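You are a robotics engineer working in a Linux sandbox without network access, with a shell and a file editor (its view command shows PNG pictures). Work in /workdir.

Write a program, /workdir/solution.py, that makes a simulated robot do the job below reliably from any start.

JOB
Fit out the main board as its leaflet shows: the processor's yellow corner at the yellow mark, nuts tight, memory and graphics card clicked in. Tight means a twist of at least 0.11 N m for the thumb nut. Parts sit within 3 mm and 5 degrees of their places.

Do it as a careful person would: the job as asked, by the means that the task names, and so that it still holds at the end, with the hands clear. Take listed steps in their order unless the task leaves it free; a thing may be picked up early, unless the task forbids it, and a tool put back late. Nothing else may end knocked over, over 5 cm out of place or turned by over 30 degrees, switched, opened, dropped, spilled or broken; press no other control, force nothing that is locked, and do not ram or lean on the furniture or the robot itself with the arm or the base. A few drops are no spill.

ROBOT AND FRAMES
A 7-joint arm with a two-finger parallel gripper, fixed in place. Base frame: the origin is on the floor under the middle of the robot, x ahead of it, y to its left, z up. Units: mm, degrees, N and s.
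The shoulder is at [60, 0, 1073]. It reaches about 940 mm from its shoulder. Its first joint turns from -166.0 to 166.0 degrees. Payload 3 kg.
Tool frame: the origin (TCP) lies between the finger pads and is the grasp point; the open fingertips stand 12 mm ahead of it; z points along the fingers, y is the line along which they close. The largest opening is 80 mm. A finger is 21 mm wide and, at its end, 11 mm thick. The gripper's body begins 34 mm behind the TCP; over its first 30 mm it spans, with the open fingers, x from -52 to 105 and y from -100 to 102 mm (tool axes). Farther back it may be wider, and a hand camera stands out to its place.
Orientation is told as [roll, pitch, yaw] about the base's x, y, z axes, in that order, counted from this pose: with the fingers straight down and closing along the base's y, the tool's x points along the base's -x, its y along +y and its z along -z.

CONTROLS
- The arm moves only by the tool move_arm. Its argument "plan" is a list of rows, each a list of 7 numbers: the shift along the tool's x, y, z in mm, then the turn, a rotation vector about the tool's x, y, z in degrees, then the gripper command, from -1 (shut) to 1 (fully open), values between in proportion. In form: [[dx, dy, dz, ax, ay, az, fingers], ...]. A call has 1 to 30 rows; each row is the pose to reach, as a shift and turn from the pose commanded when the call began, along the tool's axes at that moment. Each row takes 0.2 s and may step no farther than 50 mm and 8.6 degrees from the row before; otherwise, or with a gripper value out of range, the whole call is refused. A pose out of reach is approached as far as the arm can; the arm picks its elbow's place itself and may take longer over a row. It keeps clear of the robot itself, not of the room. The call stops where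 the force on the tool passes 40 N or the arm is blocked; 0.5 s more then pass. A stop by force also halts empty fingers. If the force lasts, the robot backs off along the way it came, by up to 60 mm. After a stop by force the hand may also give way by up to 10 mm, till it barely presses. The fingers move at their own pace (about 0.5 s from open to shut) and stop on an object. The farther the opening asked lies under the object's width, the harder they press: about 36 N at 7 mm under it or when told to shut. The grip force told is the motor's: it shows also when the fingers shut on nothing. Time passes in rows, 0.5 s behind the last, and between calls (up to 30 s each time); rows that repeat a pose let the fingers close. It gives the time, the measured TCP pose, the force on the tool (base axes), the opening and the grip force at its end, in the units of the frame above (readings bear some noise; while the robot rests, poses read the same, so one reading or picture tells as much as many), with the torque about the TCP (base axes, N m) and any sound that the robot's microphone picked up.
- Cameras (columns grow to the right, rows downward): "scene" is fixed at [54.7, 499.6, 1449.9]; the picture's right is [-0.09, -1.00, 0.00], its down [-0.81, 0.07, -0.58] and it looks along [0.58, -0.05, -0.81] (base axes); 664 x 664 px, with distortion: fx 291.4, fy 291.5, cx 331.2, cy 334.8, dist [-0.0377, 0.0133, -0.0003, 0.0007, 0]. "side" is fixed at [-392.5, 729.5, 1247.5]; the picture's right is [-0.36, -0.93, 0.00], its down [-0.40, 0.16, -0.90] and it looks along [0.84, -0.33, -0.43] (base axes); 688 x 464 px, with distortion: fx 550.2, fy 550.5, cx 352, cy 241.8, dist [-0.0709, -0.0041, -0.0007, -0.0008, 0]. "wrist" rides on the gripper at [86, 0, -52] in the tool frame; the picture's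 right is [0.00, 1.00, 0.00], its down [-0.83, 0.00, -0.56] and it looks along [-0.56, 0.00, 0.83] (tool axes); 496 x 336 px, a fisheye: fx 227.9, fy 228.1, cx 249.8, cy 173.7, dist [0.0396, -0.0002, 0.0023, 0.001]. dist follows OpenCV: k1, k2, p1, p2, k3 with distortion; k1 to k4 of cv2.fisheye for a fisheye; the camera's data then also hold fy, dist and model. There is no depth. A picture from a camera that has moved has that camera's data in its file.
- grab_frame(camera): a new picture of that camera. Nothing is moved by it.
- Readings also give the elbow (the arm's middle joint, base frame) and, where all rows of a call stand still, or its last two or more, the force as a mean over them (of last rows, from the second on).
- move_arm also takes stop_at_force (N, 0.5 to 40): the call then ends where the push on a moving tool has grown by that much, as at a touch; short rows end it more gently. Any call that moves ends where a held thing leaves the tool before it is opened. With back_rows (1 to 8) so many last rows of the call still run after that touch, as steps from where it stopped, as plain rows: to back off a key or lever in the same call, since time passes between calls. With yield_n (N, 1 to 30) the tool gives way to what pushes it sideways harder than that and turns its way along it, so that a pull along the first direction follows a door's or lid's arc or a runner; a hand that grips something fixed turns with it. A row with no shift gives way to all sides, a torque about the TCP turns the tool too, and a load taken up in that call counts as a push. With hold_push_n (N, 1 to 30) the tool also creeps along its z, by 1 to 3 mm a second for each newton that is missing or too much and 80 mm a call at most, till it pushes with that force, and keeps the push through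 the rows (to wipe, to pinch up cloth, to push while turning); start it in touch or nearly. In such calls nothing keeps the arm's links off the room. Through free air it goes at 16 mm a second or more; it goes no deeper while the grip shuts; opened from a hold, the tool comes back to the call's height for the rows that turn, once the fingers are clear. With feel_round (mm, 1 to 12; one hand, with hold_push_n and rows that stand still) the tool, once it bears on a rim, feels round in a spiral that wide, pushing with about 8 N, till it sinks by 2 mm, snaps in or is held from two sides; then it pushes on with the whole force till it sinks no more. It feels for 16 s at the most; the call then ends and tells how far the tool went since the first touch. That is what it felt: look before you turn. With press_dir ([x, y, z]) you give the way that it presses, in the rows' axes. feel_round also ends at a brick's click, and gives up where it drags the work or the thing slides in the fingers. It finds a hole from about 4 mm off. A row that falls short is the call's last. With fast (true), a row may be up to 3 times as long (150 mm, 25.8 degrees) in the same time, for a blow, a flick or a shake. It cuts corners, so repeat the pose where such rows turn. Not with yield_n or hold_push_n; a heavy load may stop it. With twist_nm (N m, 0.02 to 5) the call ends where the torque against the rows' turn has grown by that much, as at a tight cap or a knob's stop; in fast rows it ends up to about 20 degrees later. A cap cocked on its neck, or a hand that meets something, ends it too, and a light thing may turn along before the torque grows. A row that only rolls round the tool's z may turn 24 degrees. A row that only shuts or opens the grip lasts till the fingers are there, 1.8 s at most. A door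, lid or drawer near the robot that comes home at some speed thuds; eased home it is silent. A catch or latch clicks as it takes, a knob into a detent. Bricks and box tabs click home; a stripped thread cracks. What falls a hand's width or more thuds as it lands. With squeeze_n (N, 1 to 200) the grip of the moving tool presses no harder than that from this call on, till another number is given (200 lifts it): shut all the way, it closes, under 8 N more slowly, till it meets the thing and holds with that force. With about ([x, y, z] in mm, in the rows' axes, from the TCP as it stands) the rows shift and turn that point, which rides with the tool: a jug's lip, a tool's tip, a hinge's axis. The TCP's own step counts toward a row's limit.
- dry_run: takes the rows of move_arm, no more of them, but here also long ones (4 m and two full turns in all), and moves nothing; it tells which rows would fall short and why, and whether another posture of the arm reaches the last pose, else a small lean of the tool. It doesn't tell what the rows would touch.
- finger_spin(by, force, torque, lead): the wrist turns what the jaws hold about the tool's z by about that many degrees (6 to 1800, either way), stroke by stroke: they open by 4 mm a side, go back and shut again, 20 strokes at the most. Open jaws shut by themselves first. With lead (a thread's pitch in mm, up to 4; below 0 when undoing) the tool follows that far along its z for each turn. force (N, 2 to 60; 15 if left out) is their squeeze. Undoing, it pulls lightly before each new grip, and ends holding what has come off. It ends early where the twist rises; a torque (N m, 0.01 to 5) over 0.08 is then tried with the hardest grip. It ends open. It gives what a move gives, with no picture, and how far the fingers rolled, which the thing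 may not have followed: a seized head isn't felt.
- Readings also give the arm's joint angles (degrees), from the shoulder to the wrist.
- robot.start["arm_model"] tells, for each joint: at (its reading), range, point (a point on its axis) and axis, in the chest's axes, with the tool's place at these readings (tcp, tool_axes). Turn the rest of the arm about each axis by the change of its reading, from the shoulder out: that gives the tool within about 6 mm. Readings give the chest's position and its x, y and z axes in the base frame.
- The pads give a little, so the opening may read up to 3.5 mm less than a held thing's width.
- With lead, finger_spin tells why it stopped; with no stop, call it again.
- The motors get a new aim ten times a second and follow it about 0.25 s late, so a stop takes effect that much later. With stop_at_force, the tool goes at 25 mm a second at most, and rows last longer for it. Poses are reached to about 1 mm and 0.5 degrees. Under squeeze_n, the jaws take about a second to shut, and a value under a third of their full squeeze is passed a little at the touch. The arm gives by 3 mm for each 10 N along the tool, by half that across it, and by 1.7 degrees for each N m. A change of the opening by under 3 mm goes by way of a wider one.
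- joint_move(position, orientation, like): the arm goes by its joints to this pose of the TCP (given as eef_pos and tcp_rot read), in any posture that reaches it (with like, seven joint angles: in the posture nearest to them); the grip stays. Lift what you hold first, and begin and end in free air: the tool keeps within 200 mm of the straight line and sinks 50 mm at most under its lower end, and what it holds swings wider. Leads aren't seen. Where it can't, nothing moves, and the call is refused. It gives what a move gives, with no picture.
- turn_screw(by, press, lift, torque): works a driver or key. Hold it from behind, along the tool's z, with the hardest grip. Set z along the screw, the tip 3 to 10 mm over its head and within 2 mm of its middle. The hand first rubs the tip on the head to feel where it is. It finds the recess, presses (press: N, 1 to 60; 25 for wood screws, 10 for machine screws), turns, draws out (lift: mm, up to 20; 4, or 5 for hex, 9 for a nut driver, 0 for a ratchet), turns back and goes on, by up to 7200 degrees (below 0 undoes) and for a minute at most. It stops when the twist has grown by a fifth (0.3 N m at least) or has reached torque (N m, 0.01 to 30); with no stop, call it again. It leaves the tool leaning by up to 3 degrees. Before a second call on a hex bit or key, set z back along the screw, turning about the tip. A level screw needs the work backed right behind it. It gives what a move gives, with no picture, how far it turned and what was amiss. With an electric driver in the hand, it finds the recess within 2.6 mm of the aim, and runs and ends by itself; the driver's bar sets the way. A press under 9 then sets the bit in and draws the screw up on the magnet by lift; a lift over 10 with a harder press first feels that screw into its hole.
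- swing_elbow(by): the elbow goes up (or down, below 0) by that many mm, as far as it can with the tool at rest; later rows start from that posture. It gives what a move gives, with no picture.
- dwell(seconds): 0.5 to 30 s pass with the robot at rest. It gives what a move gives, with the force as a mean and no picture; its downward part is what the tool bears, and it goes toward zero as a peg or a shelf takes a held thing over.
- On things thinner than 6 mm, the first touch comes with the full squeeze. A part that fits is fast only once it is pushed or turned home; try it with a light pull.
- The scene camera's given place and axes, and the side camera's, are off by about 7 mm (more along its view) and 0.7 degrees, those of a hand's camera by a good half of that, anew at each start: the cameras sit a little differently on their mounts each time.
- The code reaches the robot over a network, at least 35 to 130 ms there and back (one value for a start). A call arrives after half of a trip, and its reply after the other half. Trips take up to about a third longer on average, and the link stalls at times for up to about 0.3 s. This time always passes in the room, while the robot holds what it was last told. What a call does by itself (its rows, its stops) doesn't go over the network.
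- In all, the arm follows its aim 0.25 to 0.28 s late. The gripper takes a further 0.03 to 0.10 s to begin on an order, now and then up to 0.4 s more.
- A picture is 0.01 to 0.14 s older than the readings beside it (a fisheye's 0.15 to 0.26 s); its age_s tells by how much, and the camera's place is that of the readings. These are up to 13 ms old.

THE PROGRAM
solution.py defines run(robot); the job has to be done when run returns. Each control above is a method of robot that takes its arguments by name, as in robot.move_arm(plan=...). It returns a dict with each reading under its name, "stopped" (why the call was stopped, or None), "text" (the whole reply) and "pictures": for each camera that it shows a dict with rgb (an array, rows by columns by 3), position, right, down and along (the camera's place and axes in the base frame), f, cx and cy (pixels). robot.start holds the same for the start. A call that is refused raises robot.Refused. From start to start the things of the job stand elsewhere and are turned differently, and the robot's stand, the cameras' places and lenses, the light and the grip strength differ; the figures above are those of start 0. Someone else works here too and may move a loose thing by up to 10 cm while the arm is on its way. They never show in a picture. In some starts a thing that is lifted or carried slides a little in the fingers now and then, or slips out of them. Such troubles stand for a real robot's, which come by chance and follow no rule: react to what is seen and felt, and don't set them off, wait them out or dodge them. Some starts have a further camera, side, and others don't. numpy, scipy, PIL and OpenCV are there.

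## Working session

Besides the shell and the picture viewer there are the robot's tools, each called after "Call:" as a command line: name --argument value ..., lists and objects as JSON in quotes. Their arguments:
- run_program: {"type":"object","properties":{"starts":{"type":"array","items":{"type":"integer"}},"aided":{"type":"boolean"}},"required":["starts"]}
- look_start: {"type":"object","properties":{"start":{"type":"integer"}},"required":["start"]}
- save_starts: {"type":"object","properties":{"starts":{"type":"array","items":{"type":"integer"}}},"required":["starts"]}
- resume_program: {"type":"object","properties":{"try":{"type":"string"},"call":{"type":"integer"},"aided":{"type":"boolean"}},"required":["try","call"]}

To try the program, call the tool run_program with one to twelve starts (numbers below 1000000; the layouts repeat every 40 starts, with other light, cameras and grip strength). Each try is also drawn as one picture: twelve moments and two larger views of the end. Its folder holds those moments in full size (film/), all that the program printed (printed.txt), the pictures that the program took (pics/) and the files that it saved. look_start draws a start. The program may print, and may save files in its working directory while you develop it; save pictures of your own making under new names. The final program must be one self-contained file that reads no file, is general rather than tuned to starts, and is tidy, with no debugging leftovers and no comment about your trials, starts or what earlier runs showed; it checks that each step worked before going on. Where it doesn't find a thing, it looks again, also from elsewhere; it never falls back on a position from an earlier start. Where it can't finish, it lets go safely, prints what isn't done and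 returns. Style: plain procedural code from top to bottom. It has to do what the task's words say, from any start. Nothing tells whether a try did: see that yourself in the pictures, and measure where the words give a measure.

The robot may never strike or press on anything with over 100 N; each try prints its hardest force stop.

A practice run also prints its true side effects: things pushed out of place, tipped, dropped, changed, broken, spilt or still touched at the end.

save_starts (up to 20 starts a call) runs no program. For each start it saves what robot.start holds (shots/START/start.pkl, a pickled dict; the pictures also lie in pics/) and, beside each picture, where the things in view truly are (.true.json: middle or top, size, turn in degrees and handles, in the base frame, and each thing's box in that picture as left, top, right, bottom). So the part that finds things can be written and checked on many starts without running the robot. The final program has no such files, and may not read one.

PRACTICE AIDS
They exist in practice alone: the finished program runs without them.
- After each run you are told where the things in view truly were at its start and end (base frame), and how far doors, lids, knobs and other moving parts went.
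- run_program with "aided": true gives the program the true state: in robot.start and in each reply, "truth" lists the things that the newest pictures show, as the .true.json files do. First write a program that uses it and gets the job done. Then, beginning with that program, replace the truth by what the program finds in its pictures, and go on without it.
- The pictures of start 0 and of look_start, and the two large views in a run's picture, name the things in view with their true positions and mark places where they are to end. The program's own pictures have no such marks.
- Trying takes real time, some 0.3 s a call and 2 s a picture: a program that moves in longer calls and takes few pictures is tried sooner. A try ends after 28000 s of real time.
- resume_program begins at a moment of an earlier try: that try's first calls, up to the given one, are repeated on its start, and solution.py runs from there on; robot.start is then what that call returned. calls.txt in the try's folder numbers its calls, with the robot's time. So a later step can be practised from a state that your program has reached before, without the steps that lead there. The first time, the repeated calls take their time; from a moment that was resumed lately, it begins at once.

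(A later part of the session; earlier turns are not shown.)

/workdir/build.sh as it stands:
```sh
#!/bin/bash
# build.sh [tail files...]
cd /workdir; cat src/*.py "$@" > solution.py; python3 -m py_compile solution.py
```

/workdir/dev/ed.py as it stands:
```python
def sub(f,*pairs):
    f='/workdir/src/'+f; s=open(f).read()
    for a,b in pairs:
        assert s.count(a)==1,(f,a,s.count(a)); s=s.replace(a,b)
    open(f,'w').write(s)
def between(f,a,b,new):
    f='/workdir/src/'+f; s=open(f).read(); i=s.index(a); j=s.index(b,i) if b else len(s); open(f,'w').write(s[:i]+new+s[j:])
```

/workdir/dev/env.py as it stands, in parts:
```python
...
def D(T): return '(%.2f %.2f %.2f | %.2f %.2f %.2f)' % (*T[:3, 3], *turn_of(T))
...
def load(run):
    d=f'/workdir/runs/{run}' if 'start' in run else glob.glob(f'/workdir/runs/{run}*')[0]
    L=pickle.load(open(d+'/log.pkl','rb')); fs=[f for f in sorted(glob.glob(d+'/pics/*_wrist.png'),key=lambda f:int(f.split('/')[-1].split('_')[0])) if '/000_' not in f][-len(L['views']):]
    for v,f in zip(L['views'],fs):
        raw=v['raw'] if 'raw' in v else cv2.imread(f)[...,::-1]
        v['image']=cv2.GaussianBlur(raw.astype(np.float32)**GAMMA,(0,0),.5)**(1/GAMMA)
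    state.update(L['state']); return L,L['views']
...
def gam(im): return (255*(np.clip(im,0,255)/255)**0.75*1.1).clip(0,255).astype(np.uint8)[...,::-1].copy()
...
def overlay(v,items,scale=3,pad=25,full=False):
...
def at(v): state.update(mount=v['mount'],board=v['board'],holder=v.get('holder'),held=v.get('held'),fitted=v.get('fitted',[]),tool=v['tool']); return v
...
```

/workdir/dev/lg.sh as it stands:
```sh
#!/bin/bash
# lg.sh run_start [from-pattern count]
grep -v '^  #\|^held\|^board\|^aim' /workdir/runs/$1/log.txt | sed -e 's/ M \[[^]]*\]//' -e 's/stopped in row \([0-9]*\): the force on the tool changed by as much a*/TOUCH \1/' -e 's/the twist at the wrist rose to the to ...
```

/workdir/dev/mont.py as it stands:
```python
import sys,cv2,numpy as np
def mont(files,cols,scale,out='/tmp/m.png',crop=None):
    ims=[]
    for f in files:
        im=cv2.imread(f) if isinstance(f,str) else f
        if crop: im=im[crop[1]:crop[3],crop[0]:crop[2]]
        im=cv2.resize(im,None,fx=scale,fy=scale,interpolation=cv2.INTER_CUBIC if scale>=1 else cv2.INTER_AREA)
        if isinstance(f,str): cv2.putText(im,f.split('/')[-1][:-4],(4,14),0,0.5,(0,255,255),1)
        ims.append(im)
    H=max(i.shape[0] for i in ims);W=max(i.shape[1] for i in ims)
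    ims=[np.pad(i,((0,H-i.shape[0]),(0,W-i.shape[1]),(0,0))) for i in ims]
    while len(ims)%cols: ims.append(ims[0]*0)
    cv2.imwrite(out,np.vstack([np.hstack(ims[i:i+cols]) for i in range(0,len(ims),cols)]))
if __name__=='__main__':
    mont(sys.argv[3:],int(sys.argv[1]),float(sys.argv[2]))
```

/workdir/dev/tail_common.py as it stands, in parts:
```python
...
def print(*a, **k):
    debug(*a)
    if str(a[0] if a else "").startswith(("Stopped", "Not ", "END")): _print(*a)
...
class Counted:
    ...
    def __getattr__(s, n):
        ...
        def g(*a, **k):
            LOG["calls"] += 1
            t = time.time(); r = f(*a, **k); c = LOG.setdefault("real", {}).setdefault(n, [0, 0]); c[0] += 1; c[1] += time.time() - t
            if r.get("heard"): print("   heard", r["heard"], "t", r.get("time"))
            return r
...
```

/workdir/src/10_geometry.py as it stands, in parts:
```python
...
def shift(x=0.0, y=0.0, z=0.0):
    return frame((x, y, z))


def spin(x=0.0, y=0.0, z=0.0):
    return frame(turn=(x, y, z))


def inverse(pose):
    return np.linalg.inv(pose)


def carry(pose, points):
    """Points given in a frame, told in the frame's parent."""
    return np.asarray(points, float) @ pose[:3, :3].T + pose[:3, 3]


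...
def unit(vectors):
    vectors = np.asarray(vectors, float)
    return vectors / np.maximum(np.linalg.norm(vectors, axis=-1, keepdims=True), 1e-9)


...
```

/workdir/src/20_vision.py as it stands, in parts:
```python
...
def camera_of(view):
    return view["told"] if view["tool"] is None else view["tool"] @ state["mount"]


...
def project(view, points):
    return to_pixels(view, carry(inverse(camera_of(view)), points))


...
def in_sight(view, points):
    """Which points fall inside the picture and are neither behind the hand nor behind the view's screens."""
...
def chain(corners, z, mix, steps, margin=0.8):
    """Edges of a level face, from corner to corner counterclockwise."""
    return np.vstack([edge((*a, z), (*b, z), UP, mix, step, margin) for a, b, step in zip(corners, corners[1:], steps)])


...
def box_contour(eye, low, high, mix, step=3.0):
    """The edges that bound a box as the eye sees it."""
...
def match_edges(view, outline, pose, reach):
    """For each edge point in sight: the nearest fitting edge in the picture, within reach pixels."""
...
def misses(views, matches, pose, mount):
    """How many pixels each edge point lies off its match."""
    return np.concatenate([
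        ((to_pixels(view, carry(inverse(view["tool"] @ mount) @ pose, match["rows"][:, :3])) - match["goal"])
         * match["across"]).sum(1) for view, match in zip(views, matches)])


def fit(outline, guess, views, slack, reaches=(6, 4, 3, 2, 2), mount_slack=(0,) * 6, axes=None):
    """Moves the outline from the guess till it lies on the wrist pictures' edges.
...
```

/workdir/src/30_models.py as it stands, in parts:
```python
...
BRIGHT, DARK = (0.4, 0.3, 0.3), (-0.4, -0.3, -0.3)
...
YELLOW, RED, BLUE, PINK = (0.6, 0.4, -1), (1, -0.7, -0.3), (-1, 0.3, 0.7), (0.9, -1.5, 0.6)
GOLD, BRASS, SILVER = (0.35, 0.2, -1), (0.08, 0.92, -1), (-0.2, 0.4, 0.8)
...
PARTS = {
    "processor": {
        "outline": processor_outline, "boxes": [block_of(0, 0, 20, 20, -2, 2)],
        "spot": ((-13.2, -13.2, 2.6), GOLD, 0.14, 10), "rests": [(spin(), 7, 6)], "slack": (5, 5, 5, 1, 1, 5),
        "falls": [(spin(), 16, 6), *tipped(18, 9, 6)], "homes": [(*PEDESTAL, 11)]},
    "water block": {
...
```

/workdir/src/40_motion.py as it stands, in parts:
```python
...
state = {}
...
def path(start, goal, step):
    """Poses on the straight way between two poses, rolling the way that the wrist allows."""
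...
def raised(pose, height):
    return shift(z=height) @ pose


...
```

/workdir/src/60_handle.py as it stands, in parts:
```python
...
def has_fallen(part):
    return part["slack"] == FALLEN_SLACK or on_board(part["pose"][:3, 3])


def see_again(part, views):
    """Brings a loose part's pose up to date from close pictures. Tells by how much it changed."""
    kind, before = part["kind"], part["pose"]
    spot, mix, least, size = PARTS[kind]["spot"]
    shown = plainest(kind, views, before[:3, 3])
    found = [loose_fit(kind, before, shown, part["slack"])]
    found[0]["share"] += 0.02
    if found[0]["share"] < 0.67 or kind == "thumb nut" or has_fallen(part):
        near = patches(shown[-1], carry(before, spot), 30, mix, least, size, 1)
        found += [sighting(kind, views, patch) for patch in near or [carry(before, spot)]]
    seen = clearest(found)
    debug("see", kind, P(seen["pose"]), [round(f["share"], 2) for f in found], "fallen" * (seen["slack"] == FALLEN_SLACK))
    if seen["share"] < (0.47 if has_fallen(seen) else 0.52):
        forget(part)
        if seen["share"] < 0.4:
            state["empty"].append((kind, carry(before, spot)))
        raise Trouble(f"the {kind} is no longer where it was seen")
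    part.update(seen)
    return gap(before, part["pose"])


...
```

```bash
cd /workdir && dev/lg.sh 027_start38 | sed -n '/===== graphics/,$p'; echo; dev/lg.sh 027_start1 | sed -n '/===== memory/,$p' | head -90; grep -n -i "force\|stop" runs/027_start1/calls.txt | head
```

```text
===== graphics card
see graphics card (484.58 761.66 759.07 | yaw 173.68 tilt 90.11) [0.73, 0.08] fallen
holder (297.59 632.07 748.99 | yaw -48.14 tilt 0.00) 0.56
raise card (21.74 180.97 -8.33 | -0.12 -0.13 -8.33) 76.36091872430512
drag holder [-50.19 -44.97  -0.  ] 30 20
   heard thud, thud, thud, thud t 255.5
dragged t 255.5 F [2.73, 1.26, -0.07] w 30.1 25.6 |  {'heard': 'thud, thud, thud, thud'}
pull (476.02 756.09 793.45 | yaw -146.47 tilt 34.89) -4.413679948090589 [-71.44 -61.67  -0.  ]
pulled (-75.63 10.97 -52.15 | 0.10 0.31 0.10) t 276.2 F [2.7, 1.8, 9.5] w 0.1 20.5 |  
see graphics card (427.29 720.26 758.95 | yaw 131.87 tilt 90.44) [np.float64(0.1), 0.62] fallen
holder (249.84 587.21 748.99 | yaw -49.21 tilt 0.00) 0.56
raise card (15.01 175.93 -8.19 | -0.44 -0.01 -0.26) 13.96000272281244
drag holder [-7.59 -6.55 -0.  ] 30 20
dragged t 328.7 F [1.28, 2.18, 0.08] w 29.9 26.7 |  
pull (424.63 718.00 791.11 | yaw -139.47 tilt 9.56) -11.29727379980227 [-24.2  -20.88   0.  ]
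pulled (-29.58 0.25 -4.15 | -0.21 0.34 0.13) t 345.2 F [2.6, 2.6, 8.2] w 0.0 20.3 |  
see graphics card (412.02 708.54 758.72 | yaw 131.25 tilt 90.79) [np.float64(0.1), 0.67] fallen
holder (244.10 582.78 748.98 | yaw -49.75 tilt 0.00) 0.55
raise card (13.04 163.97 -8.14 | -0.79 -0.01 0.67) -4.679770311567136
drag holder [-28.26 -23.92  -0.  ] 30 20
dragged t 400.7 F [0.8, 0.31, -0.37] w 29.9 25.7 |  
grasp graphics card 0 (84.00 -21.04 61.69 | -58.86 -58.86 -75.34) w 2 14 tool (513.87 685.65 778.91 | yaw -139.08 tilt 13.21)
see graphics card (411.32 708.40 759.09 | yaw -52.35 tilt 89.65) [0.63, 0.61] fallen
pinched (13.01 166.37 -8.88 | 22.35 0.11 0.68) t 428.4 F [-0.21, -0.04, 0.23] w 1.2 16.2 |  
over [-8, -12, -15, -19, -25, -32, -57, -110, -157, -198, -229] [42, 45, 49, 52, 54, 56, 50, 31, 14, -3, -21]
tip 0 t 431.0 F [-0.2, -0.4, -2.5] w 1.4 4.5 |  
tip 9 t 433.8 F [0.9, -1.0, -1.6] w 1.4 5.1 |  
tip 18 t 436.7 F [-0.1, 1.7, 1.3] w 1.3 5.1 |  
tip 27 t 439.7 F [1.1, -0.1, -0.3] w 1.3 5.1 |  
tip 36 t 442.2 F [-0.34, 0.17, -0.05] w 1.5 4.8 |  
tipped t 442.2 F [-0.34, 0.17, -0.05] w 1.5 4.8 |  
see graphics card (345.14 650.72 798.41 | yaw -49.23 tilt 22.78) [0.9, 0.88] fallen
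grasp graphics card 33 (8.00 0.00 36.00 | 180.00 -0.00 0.00) w 37 49 tool (339.86 635.51 831.58 | yaw 130.77 tilt 22.78)
see graphics card (345.13 650.35 798.65 | yaw -49.27 tilt 22.75) [0.77, 0.75] fallen
shut t 495.2 F [0.32, -0.01, 0.0] w 37.1 26.0 |  
slid? 0.63 0.69
slid? 0.61 0.71
down (-0.47 0.74 5.40 | 0.01 -0.27 -0.06) t 509.9 F [1.0, -1.0, -3.7] w 36.9 26.3 | TOUCH 10 
   heard snap t 511.9
lean (-0.13 0.61 0.53 | 0.21 -0.07 -0.16) t 511.9 F [-1.77, -3.38, 2.18] w 36.9 26.1 |  {'heard': 'snap'}
press (-0.31 0.62 0.46 | 0.11 0.13 -0.16) t 514.1 F [-5.28, -5.82, 10.5] w 36.9 25.7 |  
press (-0.60 0.58 0.27 | 0.11 0.23 -0.16) t 516.3 F [-7.84, -7.55, 17.07] w 36.9 25.4 |  
fitted? graphics card (-0.16 0.39 0.02 | -0.04 0.00 -0.04) 0.77
holder (216.47 559.14 748.98 | yaw -50.39 tilt 0.00) 0.53
drag holder [83.9 73.4 -0. ] 30 20
dragged t 549.3 F [-1.49, -1.52, -0.98] w 30.0 26.2 |  
END real 487 cpu 153 {'grab_frame': (47, 50), 'move_arm': (162, 282)} fitted 2

===== memory stick
holder (352.02 541.37 748.99 | yaw -46.36 tilt 0.00) 0.62
see graphics card (371.22 555.02 791.09 | yaw 43.94 tilt 68.21) [np.float64(0.24), 0.6] fallen
grasp graphics card 131 (54.00 -2.38 33.41 | 0.00 173.03 49.61) w 53 65 tool (383.60 615.12 807.60 | yaw 47.48 tilt 36.24)
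see graphics card (371.30 555.00 791.15 | yaw 43.98 tilt 68.27) [0.63, 0.38] fallen
scoop t 277.0 F [-1.08, -0.11, 4.36] w 51.4 17.1 |  
scoop t 279.1 F [-2.88, 1.05, 2.0] w 50.1 16.2 |  
scoop t 280.7 F [-2.67, 0.95, 1.35] w 49.0 16.2 |  
scoop t 282.2 F [-2.34, 0.73, 0.54] w 47.8 15.9 |  
scoop t 283.8 F [-2.44, 1.31, 0.27] w 45.7 15.9 |  
scoop t 285.4 F [0.23, 0.44, 0.1] w 44.5 17.6 |  
scoop t 287.4 F [0.1, -0.33, -0.83] w 43.2 16.5 |  
scoop t 289.0 F [0.36, -0.24, -1.04] w 42.4 16.7 |  
scoop t 290.6 F [0.34, -0.44, -1.19] w 40.9 15.9 |  
scoop t 292.6 F [-0.01, -0.16, -1.45] w 40.0 17.9 |  
scoop t 294.2 F [0.58, -0.68, -2.26] w 39.3 16.1 |  
scoop t 295.8 F [-1.52, 0.62, 0.06] w 37.6 17.0 |  
shut t 296.7 F [-2.58, 0.66, 1.81] w 37.5 29.8 |  
stow (5.44 0.03 -9.33 | 0.05 -5.13 0.03) 0.95
touch down (1.30 -0.09 -19.41 | -0.14 -0.23 -0.19) t 312.1 F [-0.4, 0.4, -2.1] w 36.8 27.0 | TOUCH 13 
feel (-0.31 -2.48 -0.47 | 0.32 -0.03 0.31) t 319.8 F [-0.92, -0.77, 2.44] w 36.8 27.1 | stopped in row 3: it sank and bears again, or is held from t {'the tool went since the first touch': '
holder (351.42 540.47 748.99 | yaw -46.52 tilt 0.00) 0.62
survey 
   memory stick (281.70 604.21 769.50 | yaw -46.74 tilt 0.01) 0.93 
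   graphics card (436.17 620.73 805.05 | yaw -46.53 tilt 0.61) 0.83 
   memory stick (313.85 571.81 769.43 | yaw -46.46 tilt 0.02) 0.79
see memory stick (313.57 571.84 769.37 | yaw -46.27 tilt 0.05) [0.76] 
grasp memory stick 3 (0.00 0.00 12.50 | 127.28 -127.28 -0.00) w 7 19 tool (313.57 571.85 781.87 | yaw 43.73 tilt 0.05)
see memory stick (313.80 572.04 769.34 | yaw -46.23 tilt 0.16) [0.73] 
shut t 349.3 F [0.39, -1.11, 0.34] w 6.2 29.7 |  
down (-0.22 -0.28 6.81 | 0.03 0.41 -0.10) t 359.1 F [-0.6, 1.1, -1.1] w 6.2 29.7 | TOUCH 8 
   heard snap t 361.3
press (-0.28 -0.00 -0.79 | 0.03 0.41 -0.10) t 361.3 F [-2.14, -1.85, 10.02] w 6.2 30.0 |  {'heard': 'snap'}
press (-0.25 0.14 -0.88 | 0.33 0.51 -0.10) t 363.5 F [-4.87, -3.55, 21.09] w 6.2 30.5 |  
fitted? memory stick (0.09 0.63 -0.43 | 0.05 -0.02 -0.12) 0.91
===== memory stick
see memory stick (275.67 610.52 772.74 | yaw -46.25 tilt 30.41) [0.58, 0.66] fallen
see memory stick (281.99 605.13 768.78 | yaw -46.46 tilt 0.03) [0.5, 0.51] 
TROUBLE the memory stick is no longer where it was seen
 t 380.7 F [0.11, -0.16, -0.11] w 14.4 0.1 |  
holder (351.15 540.41 748.99 | yaw -46.59 tilt 0.00) 0.54
survey 
   graphics card (435.96 620.69 805.16 | yaw -46.61 tilt 0.51) 0.86 
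   memory stick (281.42 603.59 769.49 | yaw -46.60 tilt 0.01) 0.77
see memory stick (276.07 610.03 773.01 | yaw -45.61 tilt 29.20) [0.61, np.float64(0.61)] fallen
see memory stick (281.81 605.10 768.79 | yaw -46.58 tilt 0.02) [np.float64(0.48), 0.54] 
grasp memory stick 2 (0.00 0.00 12.50 | 127.28 -127.28 -0.00) w 7 19 tool (281.81 605.10 781.29 | yaw 43.42 tilt 0.02)
see memory stick (281.94 605.24 768.76 | yaw -46.58 tilt 0.06) [0.56, 0.54] 
shut t 451.3 F [-0.72, 0.66, 0.49] w 6.3 29.6 |  
slid? 0.21 0.87
down (0.31 0.29 6.86 | 0.10 0.01 -0.11) t 463.4 F [0.7, 0.1, 0.1] w 5.8 29.8 | TOUCH 8 
   heard snap t 465.6
press (0.42 0.46 -0.44 | 0.10 0.01 -0.11) t 465.6 F [-4.17, -3.59, 11.02] w 5.8 29.7 |  {'heard': 'snap'}
press (0.37 0.51 -0.54 | 0.20 0.11 -0.11) t 467.7 F [-6.36, -4.04, 20.94] w 5.8 30.4 |  
fitted? memory stick (-0.22 -0.07 -0.67 | 0.40 -0.11 0.05) 0.88
===== graphics card
see graphics card (436.64 619.88 805.49 | yaw -46.42 tilt 0.18) [0.95] 
grasp graphics card 12 (-8.00 0.00 36.00 | 0.00 180.00 0.00) w 37 49 tool (431.12 625.56 841.51 | yaw -46.42 tilt 0.18)
see graphics card (436.63 619.85 805.63 | yaw -46.37 tilt 0.27) [0.9] 
shut t 497.0 F [0.02, 0.0, -0.07] w 36.8 29.7 |  
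down (-0.28 0.15 1.28 | 0.02 0.21 0.05) t 524.5 F [-0.3, 0.2, -2.3] w 36.8 30.3 | TOUCH 15 
   heard snap t 526.6
press (0.08 0.15 -0.02 | 0.02 0.21 -0.05) t 526.6 F [-2.84, -4.09, 9.07] w 36.8 29.8 |  {'heard': 'snap'}
press (0.01 0.15 -0.14 | 0.02 0.31 -0.05) t 528.8 F [-6.04, -6.41, 17.32] w 36.8 30.1 |  
fitted? graphics card (0.17 0.41 0.37 | -0.13 0.36 0.07) 0.86
END real 487 cpu 103 {'grab_frame': (55, 63), 'move_arm': (177, 321)} fitted 5
```

```bash
cd /workdir; head -5 runs/027_start1/calls.txt; grep -v "move_arm$\|grab_frame$" runs/027_start1/calls.txt | head; cat runs/027_start1/printed.txt | head; cat > /tmp/a.py <<'E'
exec(open('/workdir/dev/env.py').read())
L,V=load('027_start1')
for v in V: print(v['n'],round(v['time']),v['tag'])
E
python3 /tmp/a.py | sed -n '24,50p'
```

```text
1 0.1 s grab_frame
2 4.0 s move_arm
3 4.0 s grab_frame
4 8.8 s move_arm
5 8.9 s grab_frame
END real 487 cpu 103 {'grab_frame': (55, 63), 'move_arm': (177, 321)} fitted 5
23 243 uncover_memory/pick_up/look_closely/look
24 247 uncover_memory/pick_up/look_closely/look
25 260 persist/uncover_memory/pick_up/reach_for
26 304 run/persist/uncover_memory/stow_card
27 327 survey/survey/find_holder/look
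28 333 uncover_memory/survey/survey/look
29 335 take/pick_up/look_closely/look
30 340 install/take/pick_up/reach_for
31 355 run/persist/install/set_in
32 357 persist/install/set_in/aim_at
33 368 run/persist/install/check_fitted
34 372 take/pick_up/look_closely/look
35 381 take/pick_up/look_closely/look
36 394 persist/recover/check_board/look
37 399 survey/survey/find_holder/look
38 409 recover/survey/survey/look
39 412 take/pick_up/look_closely/look
40 421 take/pick_up/look_closely/look
41 431 install/take/pick_up/reach_for
42 459 run/persist/install/set_in
43 461 persist/install/set_in/aim_at
44 472 run/persist/install/check_fitted
45 476 take/pick_up/look_closely/look
46 481 install/take/pick_up/reach_for
47 503 run/persist/install/set_in
48 513 persist/install/set_in/aim_at
49 515 persist/install/set_in/aim_at
```

```bash
cd /workdir && cat > /tmp/a.py <<'E'
exec(open('/workdir/dev/env.py').read())
L,V=load('027_start1')
T=shift(281.94,605.24,768.76)@spin(z=-46.58)
ims=[overlay(at(V[n]),[(memory_outline,T)],1.6,full=True) for n in (34,35,39,41)]
mont(ims,2,1)
E
python3 /tmp/a.py
```

```text
(no output)
```

View /tmp/m.png

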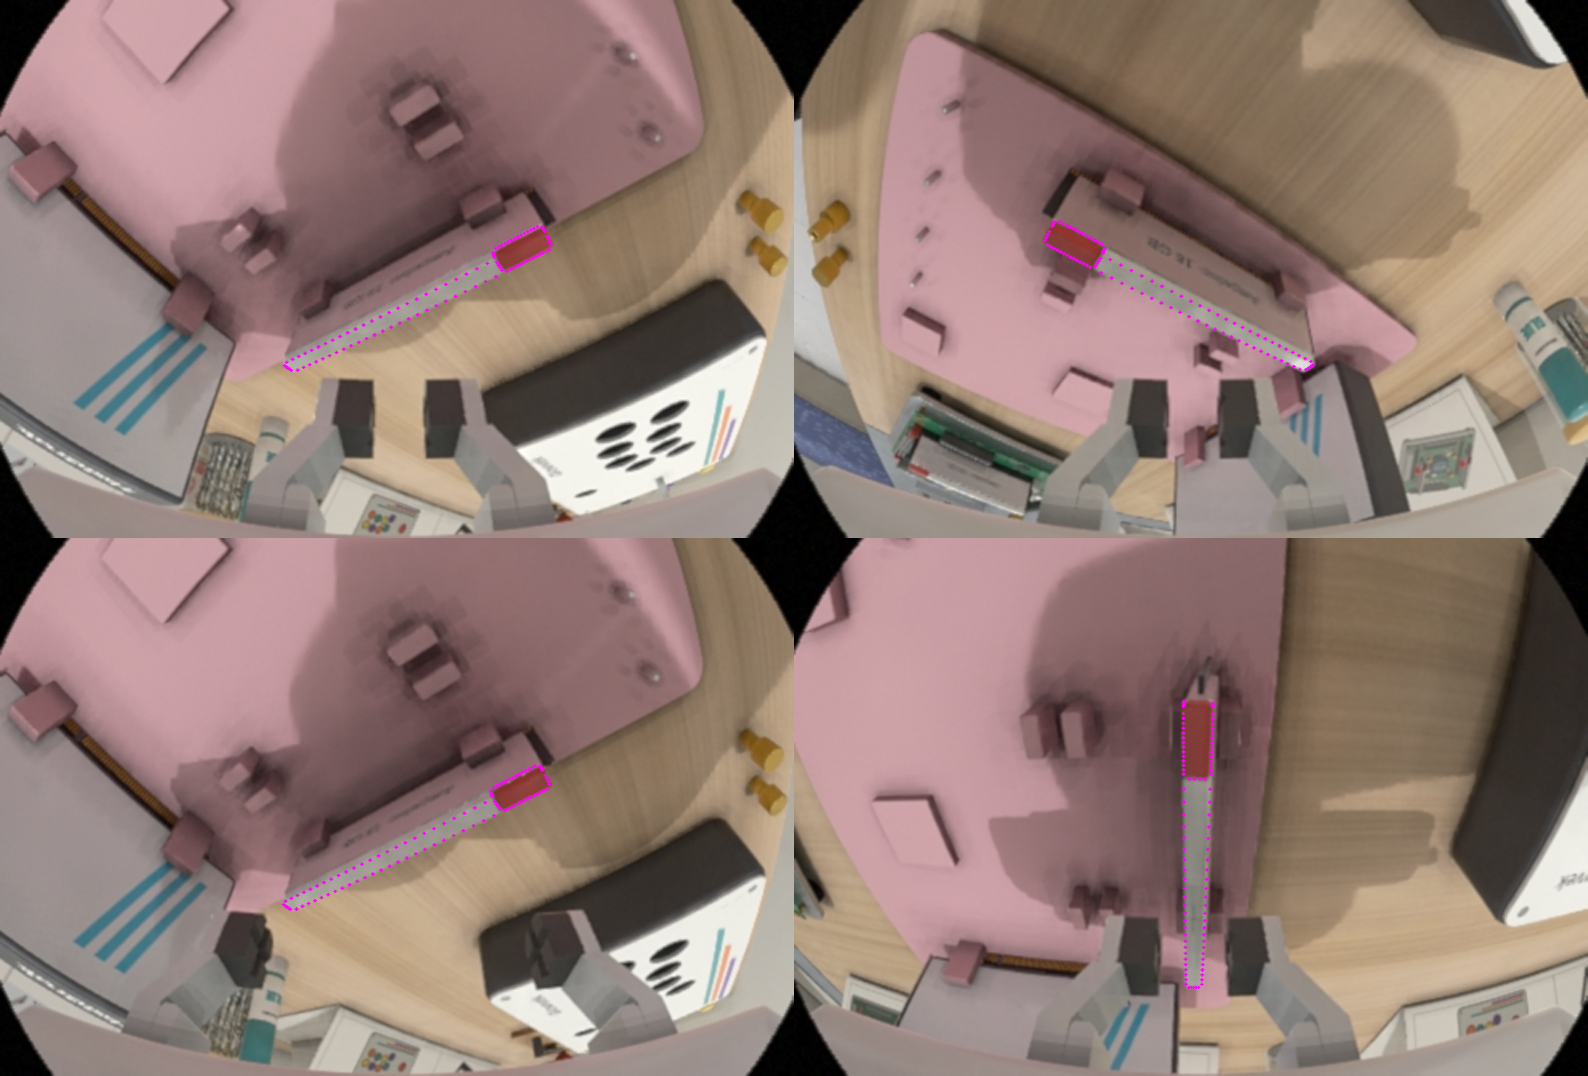

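```bash
cd /workdir && grep -A4 "shut t 451" runs/027_start1/log.txt | cut -c1-150; cat > /tmp/a.py <<'E'
exec(open('/workdir/dev/env.py').read())
L,V=load('027_start1')
T=shift(281.94,605.24,768.76)@spin(z=-46.58)
at(V[41])
for ns in ((39,),(40,),(41,),(39,40,41)):
    for sl in (PARTS['memory stick']['slack'],(4,4,4,3,3,4)):
        p,s=fit(memory_outline,T,[V[n] for n in ns],sl,(7,5,3,2,2)); print(ns,D(inverse(T)@p),round(s,2))
for z in (0,1,2,3,4):
    p,s=fit(memory_outline,raised(T,z),[V[n] for n in (39,40,41)],(4,4,.7,.3,.3,4),(7,5,3,2,2)); print(z,D(inverse(T)@p),round(s,2))
E
python3 /tmp/a.py
```

```text
shut t 451.3 F [-0.72, 0.66, 0.49] M [0.04, 0.07, -0.02] w 6.3 29.6 |  
  #42 t=459
slid? 0.21 0.87
held (-0.22 0.05 14.83 | 0.02 -0.16 0.07) 0.87
board (-0.48 -0.10 0.01 | 0.00 0.00 0.02) 0.78
(39,) (0.22 -0.31 0.18 | 0.01 0.01 -0.10) 0.6
(39,) (1.00 -0.81 1.39 | -0.95 0.90 0.72) 0.61
(40,) (0.02 -0.17 -0.04 | 0.00 0.00 0.07) 0.5
(40,) (1.24 0.70 -1.67 | 1.19 0.66 1.16) 0.55
(41,) (-0.01 0.18 0.10 | 0.04 0.00 0.04) 0.58
(41,) (-0.21 -2.52 4.15 | -2.53 0.00 0.03) 0.72
(39, 40, 41) (0.01 0.01 -0.01 | -0.05 0.01 0.00) 0.54
(39, 40, 41) (-0.28 -0.03 -0.00 | -0.08 0.90 -0.02) 0.53
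0 (0.01 0.01 -0.01 | -0.05 0.01 0.00) 0.54
1 (0.01 -0.05 0.07 | -0.04 0.01 0.00) 0.54
2 (0.01 -0.08 0.15 | -0.04 0.01 0.01) 0.54
3 (0.03 -0.16 0.29 | -0.08 -0.00 -0.01) 0.54
4 (0.06 -0.35 0.70 | -0.20 -0.00 -0.10) 0.49
```

```bash
cd /workdir && cat > /tmp/a.py <<'E'
exec(open('/workdir/dev/env.py').read())
L,V=load('027_start1')
ims=[]
for n,T in ((41,shift(281.94,605.24,768.76)@spin(z=-46.58)),(40,shift(281.94,605.24,768.76)@spin(z=-46.58)),(39,shift(281.94,605.24,768.76)@spin(z=-46.58)),(30,shift(313.80,572.04,769.34)@spin(z=-46.23))):
    v=at(V[n]); m=match_edges(v,memory_outline,T,2); e=misses([v],[m],T,state['mount'])
    s=5; im=cv2.resize(gam(v['image']),None,fx=s,fy=s,interpolation=cv2.INTER_CUBIC)
    u=(project(v,carry(T,m['rows'][:,:3]))+.5)*s; g=(m['goal']+.5)*s
    for a,b,w in zip(u,g,m['weight']):
        cv2.circle(im,tuple(a.astype(int)),2,(255,0,255),-1); cv2.circle(im,tuple(b.astype(int)),2,(0,255,0) if w>.7 else (0,0,0),-1)
    a=(u.min(0)-60).astype(int); b=(u.max(0)+60).astype(int); ims.append(im[a[1]:b[1],a[0]:b[0]])
    print(n,m['weight'].mean(),np.sqrt(np.mean(e**2)))
mont([ims[0],ims[3]],2,1,'/tmp/a.png'); mont(ims[1:3],1,1,'/tmp/b.png'); mont([cv2.imread('/tmp/a.png'),cv2.imread('/tmp/b.png')],2,1)
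E
python3 /tmp/a.py
```

```text
41 0.9182047905020628 0.9132857362618009
40 0.6781329463696846 1.2406373484238375
39 0.8342136629787087 1.003279417977963
30 0.9658645206015092 0.8148882093205695
```

View /tmp/m.png

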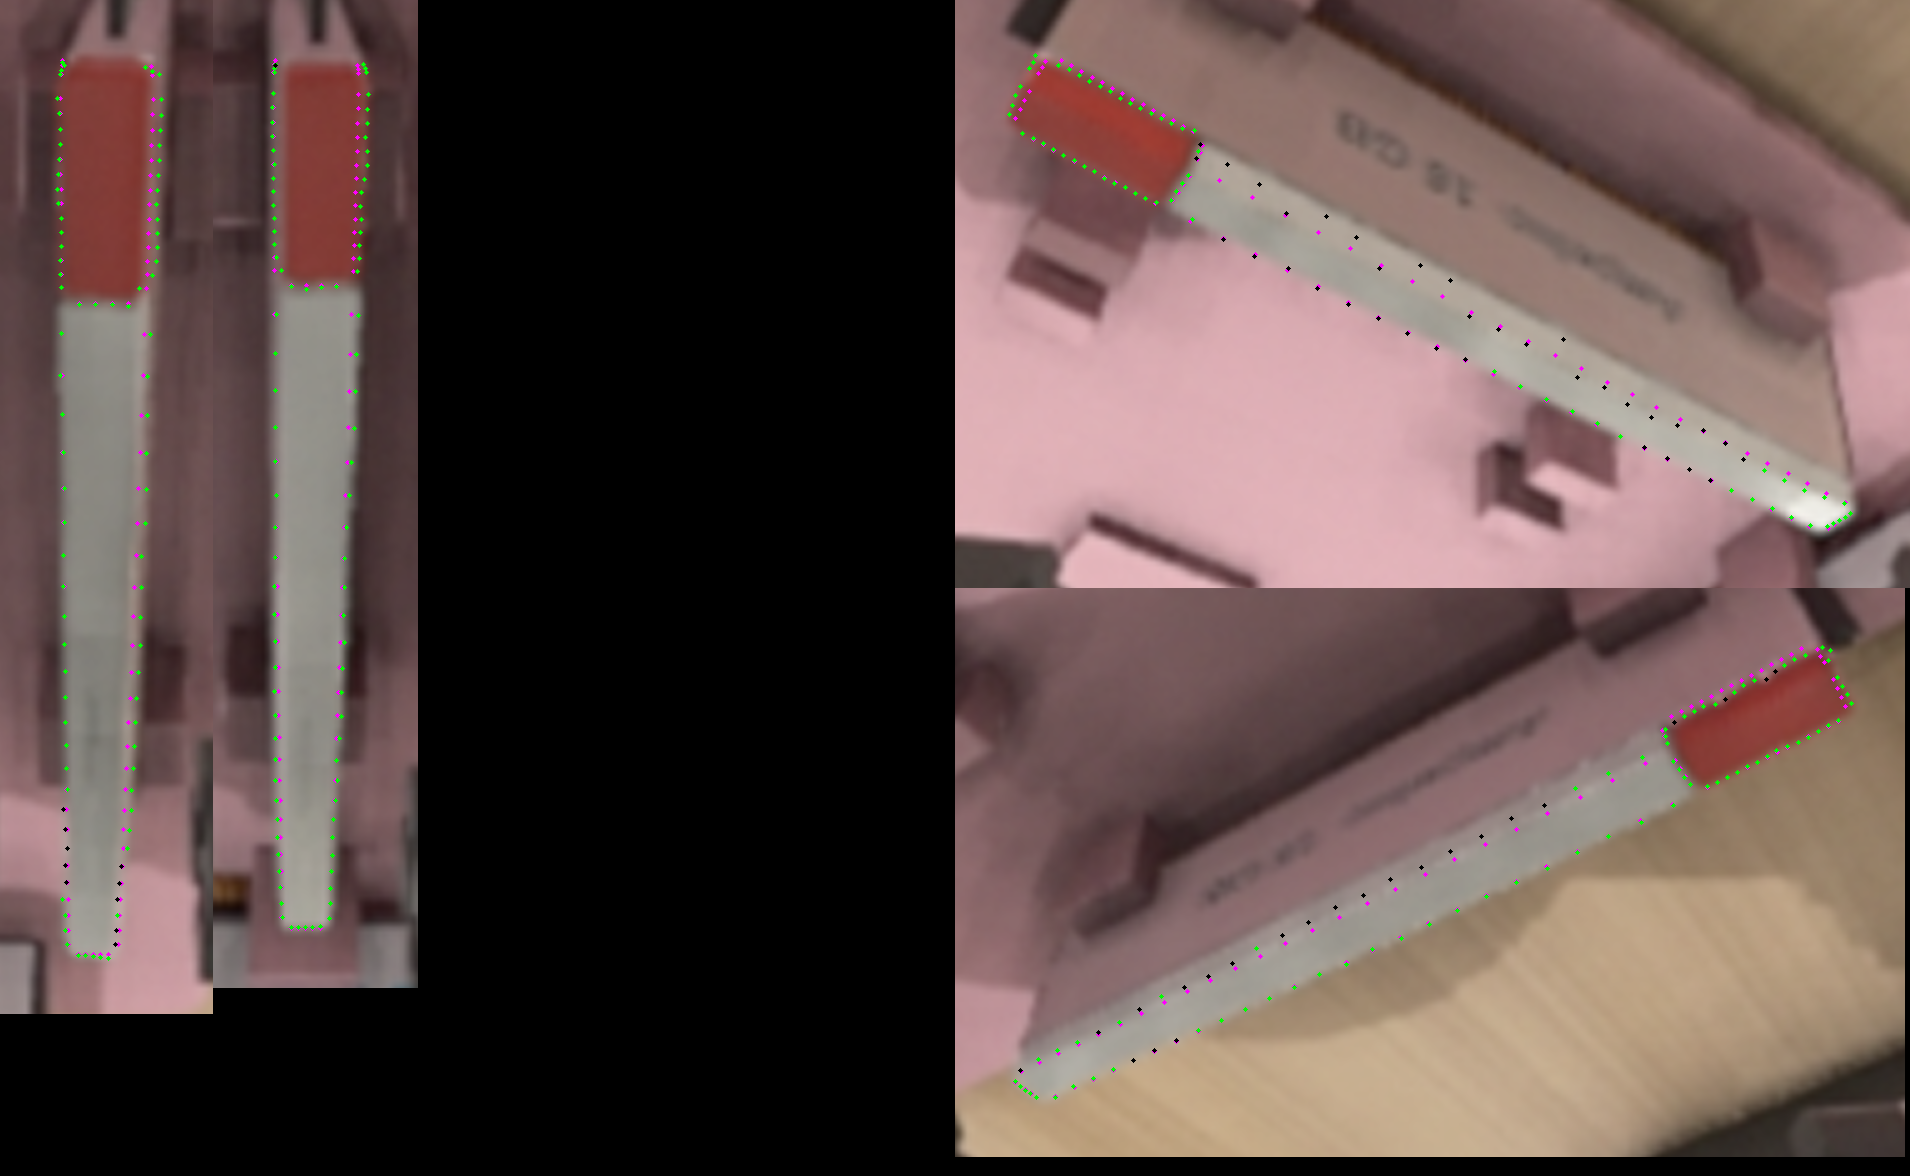

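```bash
cd /workdir && grep -h -o "| stopped[^{]*" runs/*/log.txt | sed 's/[0-9]\+/N/g' | sort | uniq -c | sort -rn | head; python3 - <<'E'
import pickle
for r in ('027_start1','027_start38'):
    L=pickle.load(open(f'/workdir/runs/{r}/log.pkl','rb')); print(L.keys())
E
grep -l "stops so far" runs/*/log.txt | head -3; python3 - <<'E'
s=open('/workdir/dev/tail_common.py').read()
s=s.replace('''            if r.get("heard"):''','''            if r.get("stopped") and "changed by as much" not in r["stopped"] and "twist" not in r["stopped"]:
                import inspect
                print("   STOP", "/".join(f.function for f in inspect.stack()[1:6][::-1]), r["stopped"], r.get("stops so far"), "t", r.get("time"), r["contact_force"], r["eef_pos"])
            if r.get("heard"):''')
open('/workdir/dev/tail_common.py','w').write(s)
E
cat runs/027_start1/calls.txt | awk '{d=$2-p; p=$2; print $0, d}' | sed -n '95,150p' | tr '\n' ';'
```

```text
    242 | stopped in row N: the force on the tool changed by as much a 
    131 | stopped in row N: the force on the tool changed by as much  
     12 | stopped in row N: the force on the tool changed by as much as was asked; the commanded pose now lies 
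     11 | stopped in row N: the held thing left the tool; the commande 
     10 | stopped in row N: the held thing left the tool; the command 
      4 | stopped in row N: the force on the tool passed its limit at  
      4 | stopped in row N: it sank and bears again, or is held from t 
      3 | stopped in row N: the force on the tool changed by as much as was asked; the commanded pose now lie 
      2 | stopped in row N: the force on the tool passed its limit at N N (the readings are from after the st 
      1 | stopped in row N: the torque grew by the amount asked; the commanded pose is now the measured one 
dict_keys(['views', 'marks', 'calls', 'real', 'state'])
dict_keys(['views', 'marks', 'calls', 'real', 'state'])
runs/017_start33/log.txt
95 237.3 s move_arm 3.9;96 237.3 s grab_frame 0;97 242.8 s move_arm 5.5;98 242.8 s grab_frame 0;99 247.1 s move_arm 4.3;100 247.1 s grab_frame 0;101 256.6 s move_arm 9.5;102 260.4 s move_arm 3.8;103 260.4 s grab_frame 0;104 268.9 s move_arm 8.5;105 271.5 s move_arm 2.6;106 273.4 s move_arm 1.9;107 275.4 s move_arm 2;108 277.0 s move_arm 1.6;109 279.1 s move_arm 2.1;110 280.7 s move_arm 1.6;111 282.2 s move_arm 1.5;112 283.8 s move_arm 1.6;113 285.4 s move_arm 1.6;114 287.4 s move_arm 2;115 289.0 s move_arm 1.6;116 290.6 s move_arm 1.6;117 292.6 s move_arm 2;118 294.2 s move_arm 1.6;119 295.8 s move_arm 1.6;120 296.7 s move_arm 0.9;121 298.7 s move_arm 2;122 303.5 s move_arm 4.8;123 303.6 s grab_frame 0.1;124 305.4 s move_arm 1.8;125 307.0 s move_arm 1.6;126 308.9 s move_arm 1.9;127 312.1 s move_arm 3.2;128 319.8 s move_arm 7.7;129 320.9 s move_arm 1.1;130 322.5 s move_arm 1.6;131 326.9 s move_arm 4.4;132 326.9 s grab_frame 0;133 332.9 s move_arm 6;134 333.0 s grab_frame 0.1;135 335.2 s move_arm 2.2;136 335.3 s grab_frame 0.1;137 336.6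 s move_arm 1.3;138 339.5 s move_arm 2.9;139 339.6 s grab_frame 0.1;140 341.7 s move_arm 2.1;141 344.2 s move_arm 2.5;142 346.2 s move_arm 2;143 348.1 s move_arm 1.9;144 349.3 s move_arm 1.2;145 351.3 s move_arm 2;146 354.7 s move_arm 3.4;147 354.7 s grab_frame 0;148 356.8 s move_arm 2.1;149 356.8 s grab_frame 0;150 359.1 s move_arm 2.3;
```

```bash
cd /workdir && cat > /tmp/a.py <<'E'
exec(open('/workdir/dev/env.py').read())
old=memory_outline
def new(eye):
    side = 1 if eye[0] > 0 else -1
    cap = box_contour(eye, (-3.48, -61.1, 15.2), (3.48, -42.1, 20.5), RED, 1.2)
    cap[cap[:, 2] < 15.3, 0] = 3.48 * side
    if abs(unit(eye)[0]) < 0.2:
        return np.vstack([cap, chain([(3.47, -42), (3.47, 61.1), (-3.47, 61.1), (-3.47, -42)], 20.5, SILVER, (4, 1, 4))])
    bar = box_contour(eye, (-3.48, -42, 15.2), (3.48, 61.1, 20.5), SILVER, 6)
    face = np.vstack([chain([(-61.2, 9), (-61.2, -13.6), (61.2, -13.6), (61.2, 9)], 3.4, BRIGHT, (4, 7, 4)),
                      chain([(-66.2, -16.5), (-66.2, -20.1), (66.2, -20.1), (66.2, -16.5)], 0.65, GOLD, (2, 7, 2))])
    if abs(unit(eye)[0]) < 0.62:
        bar = box_contour(eye, (-3.48, -42, 15.2), (3.48, 61.1, 20.5), SILVER, 4)
        return np.vstack([cap, bar[bar[:, 1] > -41]])
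    return old(eye)
for run in ('027_start1','026_start1'):
  L,V=load(run)
  for v in V:
    if v.get('holder') is None or not any(k in v['tag'] for k in ('look_closely','survey')) : continue
    at(v)
    for home in PARTS['memory stick']['homes']:
        T=state['holder']@shift(*home); eye=carry(inverse(T),camera_of(v)[:3,3])
        if np.linalg.norm(eye)>260 or not in_sight(v,T[None,:3,3]).all(): continue
        r=[fit(o,T,[v],sl,(7,5,3,2,2)) for o,sl in ((old,(4,4,.7,.3,.3,4)),(new,(4,4,.7,.3,.3,4)))]
        if max(x[1] for x in r)>.45: print(run,v['n'],home[0],unit(eye)[0].round(2),[(D(inverse(T)@p),round(s,2)) for p,s in r])
E
python3 /tmp/a.py
```

```text
027_start1 6 -97.5 0.37 [('(0.33 0.69 -0.03 | -0.00 -0.00 -0.15)', 0.72), ('(-1.39 0.53 0.00 | 0.00 -0.00 1.58)', 0.47)]
027_start1 24 -47.5 -0.26 [('(-2.07 -0.84 0.00 | -0.01 -0.01 0.70)', 0.49), ('(-0.86 -0.84 0.06 | -0.01 -0.00 0.39)', 0.47)]
027_start1 24 -97.5 0.09 [('(1.48 -0.76 -0.04 | -0.00 0.00 0.15)', 0.88), ('(1.48 -0.76 -0.04 | -0.00 0.00 0.15)', 0.88)]
027_start1 28 -47.5 0.19 [('(-1.59 0.24 -0.14 | -0.02 -0.00 -0.07)', 0.86), ('(-1.59 0.24 -0.14 | -0.02 -0.00 -0.07)', 0.86)]
027_start1 28 -97.5 0.37 [('(3.03 -0.84 -0.15 | -0.01 0.01 -0.05)', 0.87), ('(1.47 -0.78 -0.06 | 0.01 0.01 1.41)', 0.58)]
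027_start1 29 -47.5 0.5 [('(-1.25 -0.97 -0.05 | -0.02 -0.02 0.22)', 0.73), ('(-1.09 -1.02 -0.02 | -0.02 -0.00 0.12)', 0.6)]
027_start1 34 -97.5 0.54 [('(3.52 -1.51 0.02 | 0.00 0.01 0.06)', 0.56), ('(3.06 -1.52 -0.01 | 0.01 0.00 0.58)', 0.63)]
027_start1 35 -97.5 -0.51 [('(0.59 -1.45 -0.08 | -0.02 0.00 2.10)', 0.41), ('(2.91 -1.55 -0.02 | -0.01 0.01 -0.23)', 0.59)]
027_start1 38 -97.5 0.39 [('(3.68 -1.12 -0.11 | -0.02 0.01 -1.10)', 0.69), ('(2.20 -1.04 -0.06 | 0.01 0.00 0.52)', 0.74)]
027_start1 39 -97.5 0.54 [('(3.36 -1.26 -0.20 | -0.03 0.01 -0.05)', 0.59), ('(2.93 -1.26 -0.12 | -0.01 0.00 0.56)', 0.64)]
027_start1 40 -97.5 -0.5 [('(2.22 -1.67 -0.05 | -0.01 0.01 0.05)', 0.49), ('(3.02 -0.96 0.01 | -0.00 0.01 -0.13)', 0.58)]
026_start1 6 -97.5 0.37 [('(0.10 0.03 -0.06 | 0.01 -0.00 0.04)', 0.83), ('(-1.37 0.05 -0.02 | 0.01 0.00 1.70)', 0.57)]
026_start1 20 -47.5 -0.25 [('(0.15 -0.45 -0.07 | 0.01 -0.01 1.14)', 0.42), ('(1.33 -0.14 -0.04 | 0.01 -0.00 -0.06)', 0.53)]
026_start1 20 -97.5 0.09 [('(0.82 -0.20 -0.07 | -0.00 -0.00 -0.00)', 0.88), ('(0.82 -0.20 -0.07 | -0.00 -0.00 -0.00)', 0.88)]
026_start1 24 -47.5 0.21 [('(-3.05 -1.46 0.03 | 0.00 -0.01 0.21)', 0.45), ('(-2.93 -1.44 0.05 | 0.01 -0.01 0.06)', 0.5)]
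026_start1 24 -97.5 0.41 [('(1.01 -0.12 0.06 | 0.03 -0.01 -0.01)', 0.87), ('(1.31 -0.17 -0.04 | 0.01 0.01 -0.27)', 0.65)]
026_start1 25 -97.5 0.37 [('(1.37 0.67 -0.05 | 0.00 0.00 0.06)', 0.81), ('(-0.39 0.63 -0.02 | 0.01 0.00 1.88)', 0.55)]
026_start1 26 -47.5 0.14 [('(-3.07 -0.13 0.03 | 0.00 -0.01 0.44)', 0.49), ('(-3.07 -0.13 0.03 | 0.00 -0.01 0.44)', 0.49)]
026_start1 26 -97.5 0.32 [('(1.03 0.88 -0.06 | -0.02 -0.01 0.34)', 0.75), ('(1.18 1.06 -0.01 | -0.01 0.00 0.29)', 0.49)]
026_start1 27 -47.5 -0.42 [('(-3.61 -0.96 -0.05 | 0.00 -0.00 -0.28)', 0.56), ('(-0.68 -0.25 0.01 | -0.00 -0.00 0.60)', 0.43)]
026_start1 27 -97.5 -0.22 [('(0.61 0.41 -0.03 | -0.01 -0.00 -0.19)', 0.7), ('(0.68 0.41 -0.06 | -0.01 -0.00 -0.25)', 0.7)]
026_start1 33 -97.5 0.2 [('(0.25 0.66 -0.03 | -0.00 -0.00 -0.38)', 0.73), ('(-0.92 0.57 0.02 | 0.00 -0.00 -0.15)', 0.53)]
026_start1 36 -47.5 0.18 [('(-2.35 -0.27 -0.01 | 0.00 -0.00 0.38)', 0.46), ('(-2.35 -0.27 -0.01 | 0.00 -0.00 0.38)', 0.46)]
026_start1 36 -97.5 0.37 [('(1.68 1.12 -0.03 | -0.00 -0.00 0.01)', 0.8), ('(-0.32 1.07 0.00 | 0.00 0.00 2.05)', 0.56)]
026_start1 37 -47.5 0.13 [('(-2.97 0.20 0.02 | -0.00 -0.01 -0.01)', 0.51), ('(-2.97 0.20 0.02 | -0.00 -0.01 -0.01)', 0.51)]
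026_start1 37 -97.5 0.32 [('(1.03 1.29 -0.04 | -0.02 -0.01 0.42)', 0.75), ('(1.15 1.35 -0.00 | -0.01 0.00 0.40)', 0.49)]
026_start1 38 -47.5 -0.42 [('(-2.97 -0.30 -0.06 | -0.01 -0.01 3.16)', 0.52), ('(-1.02 0.16 0.03 | -0.00 -0.00 1.10)', 0.45)]
026_start1 38 -97.5 -0.22 [('(0.67 1.06 -0.09 | -0.03 -0.00 -0.20)', 0.71), ('(0.76 1.21 -0.03 | -0.02 -0.01 -0.32)', 0.71)]
026_start1 44 -97.5 0.2 [('(0.21 0.65 -0.02 | -0.00 -0.00 -0.19)', 0.75), ('(-1.00 0.67 0.02 | 0.00 -0.00 -0.11)', 0.53)]
```

```bash
cd /workdir && python3 - <<'E'
import sys; sys.path.insert(0,'/workdir/dev')
from ed import *
sub('60_handle.py',('(0.47 if has_fallen(seen) else 0.52)','(0.47 if has_fallen(seen) or kind == "memory stick" else 0.52)'))
E
./build.sh dev/tail_common.py; df -h /workdir | tail -1
```

```text
/dev/vda        252G  1.9G   80G   3% /
```

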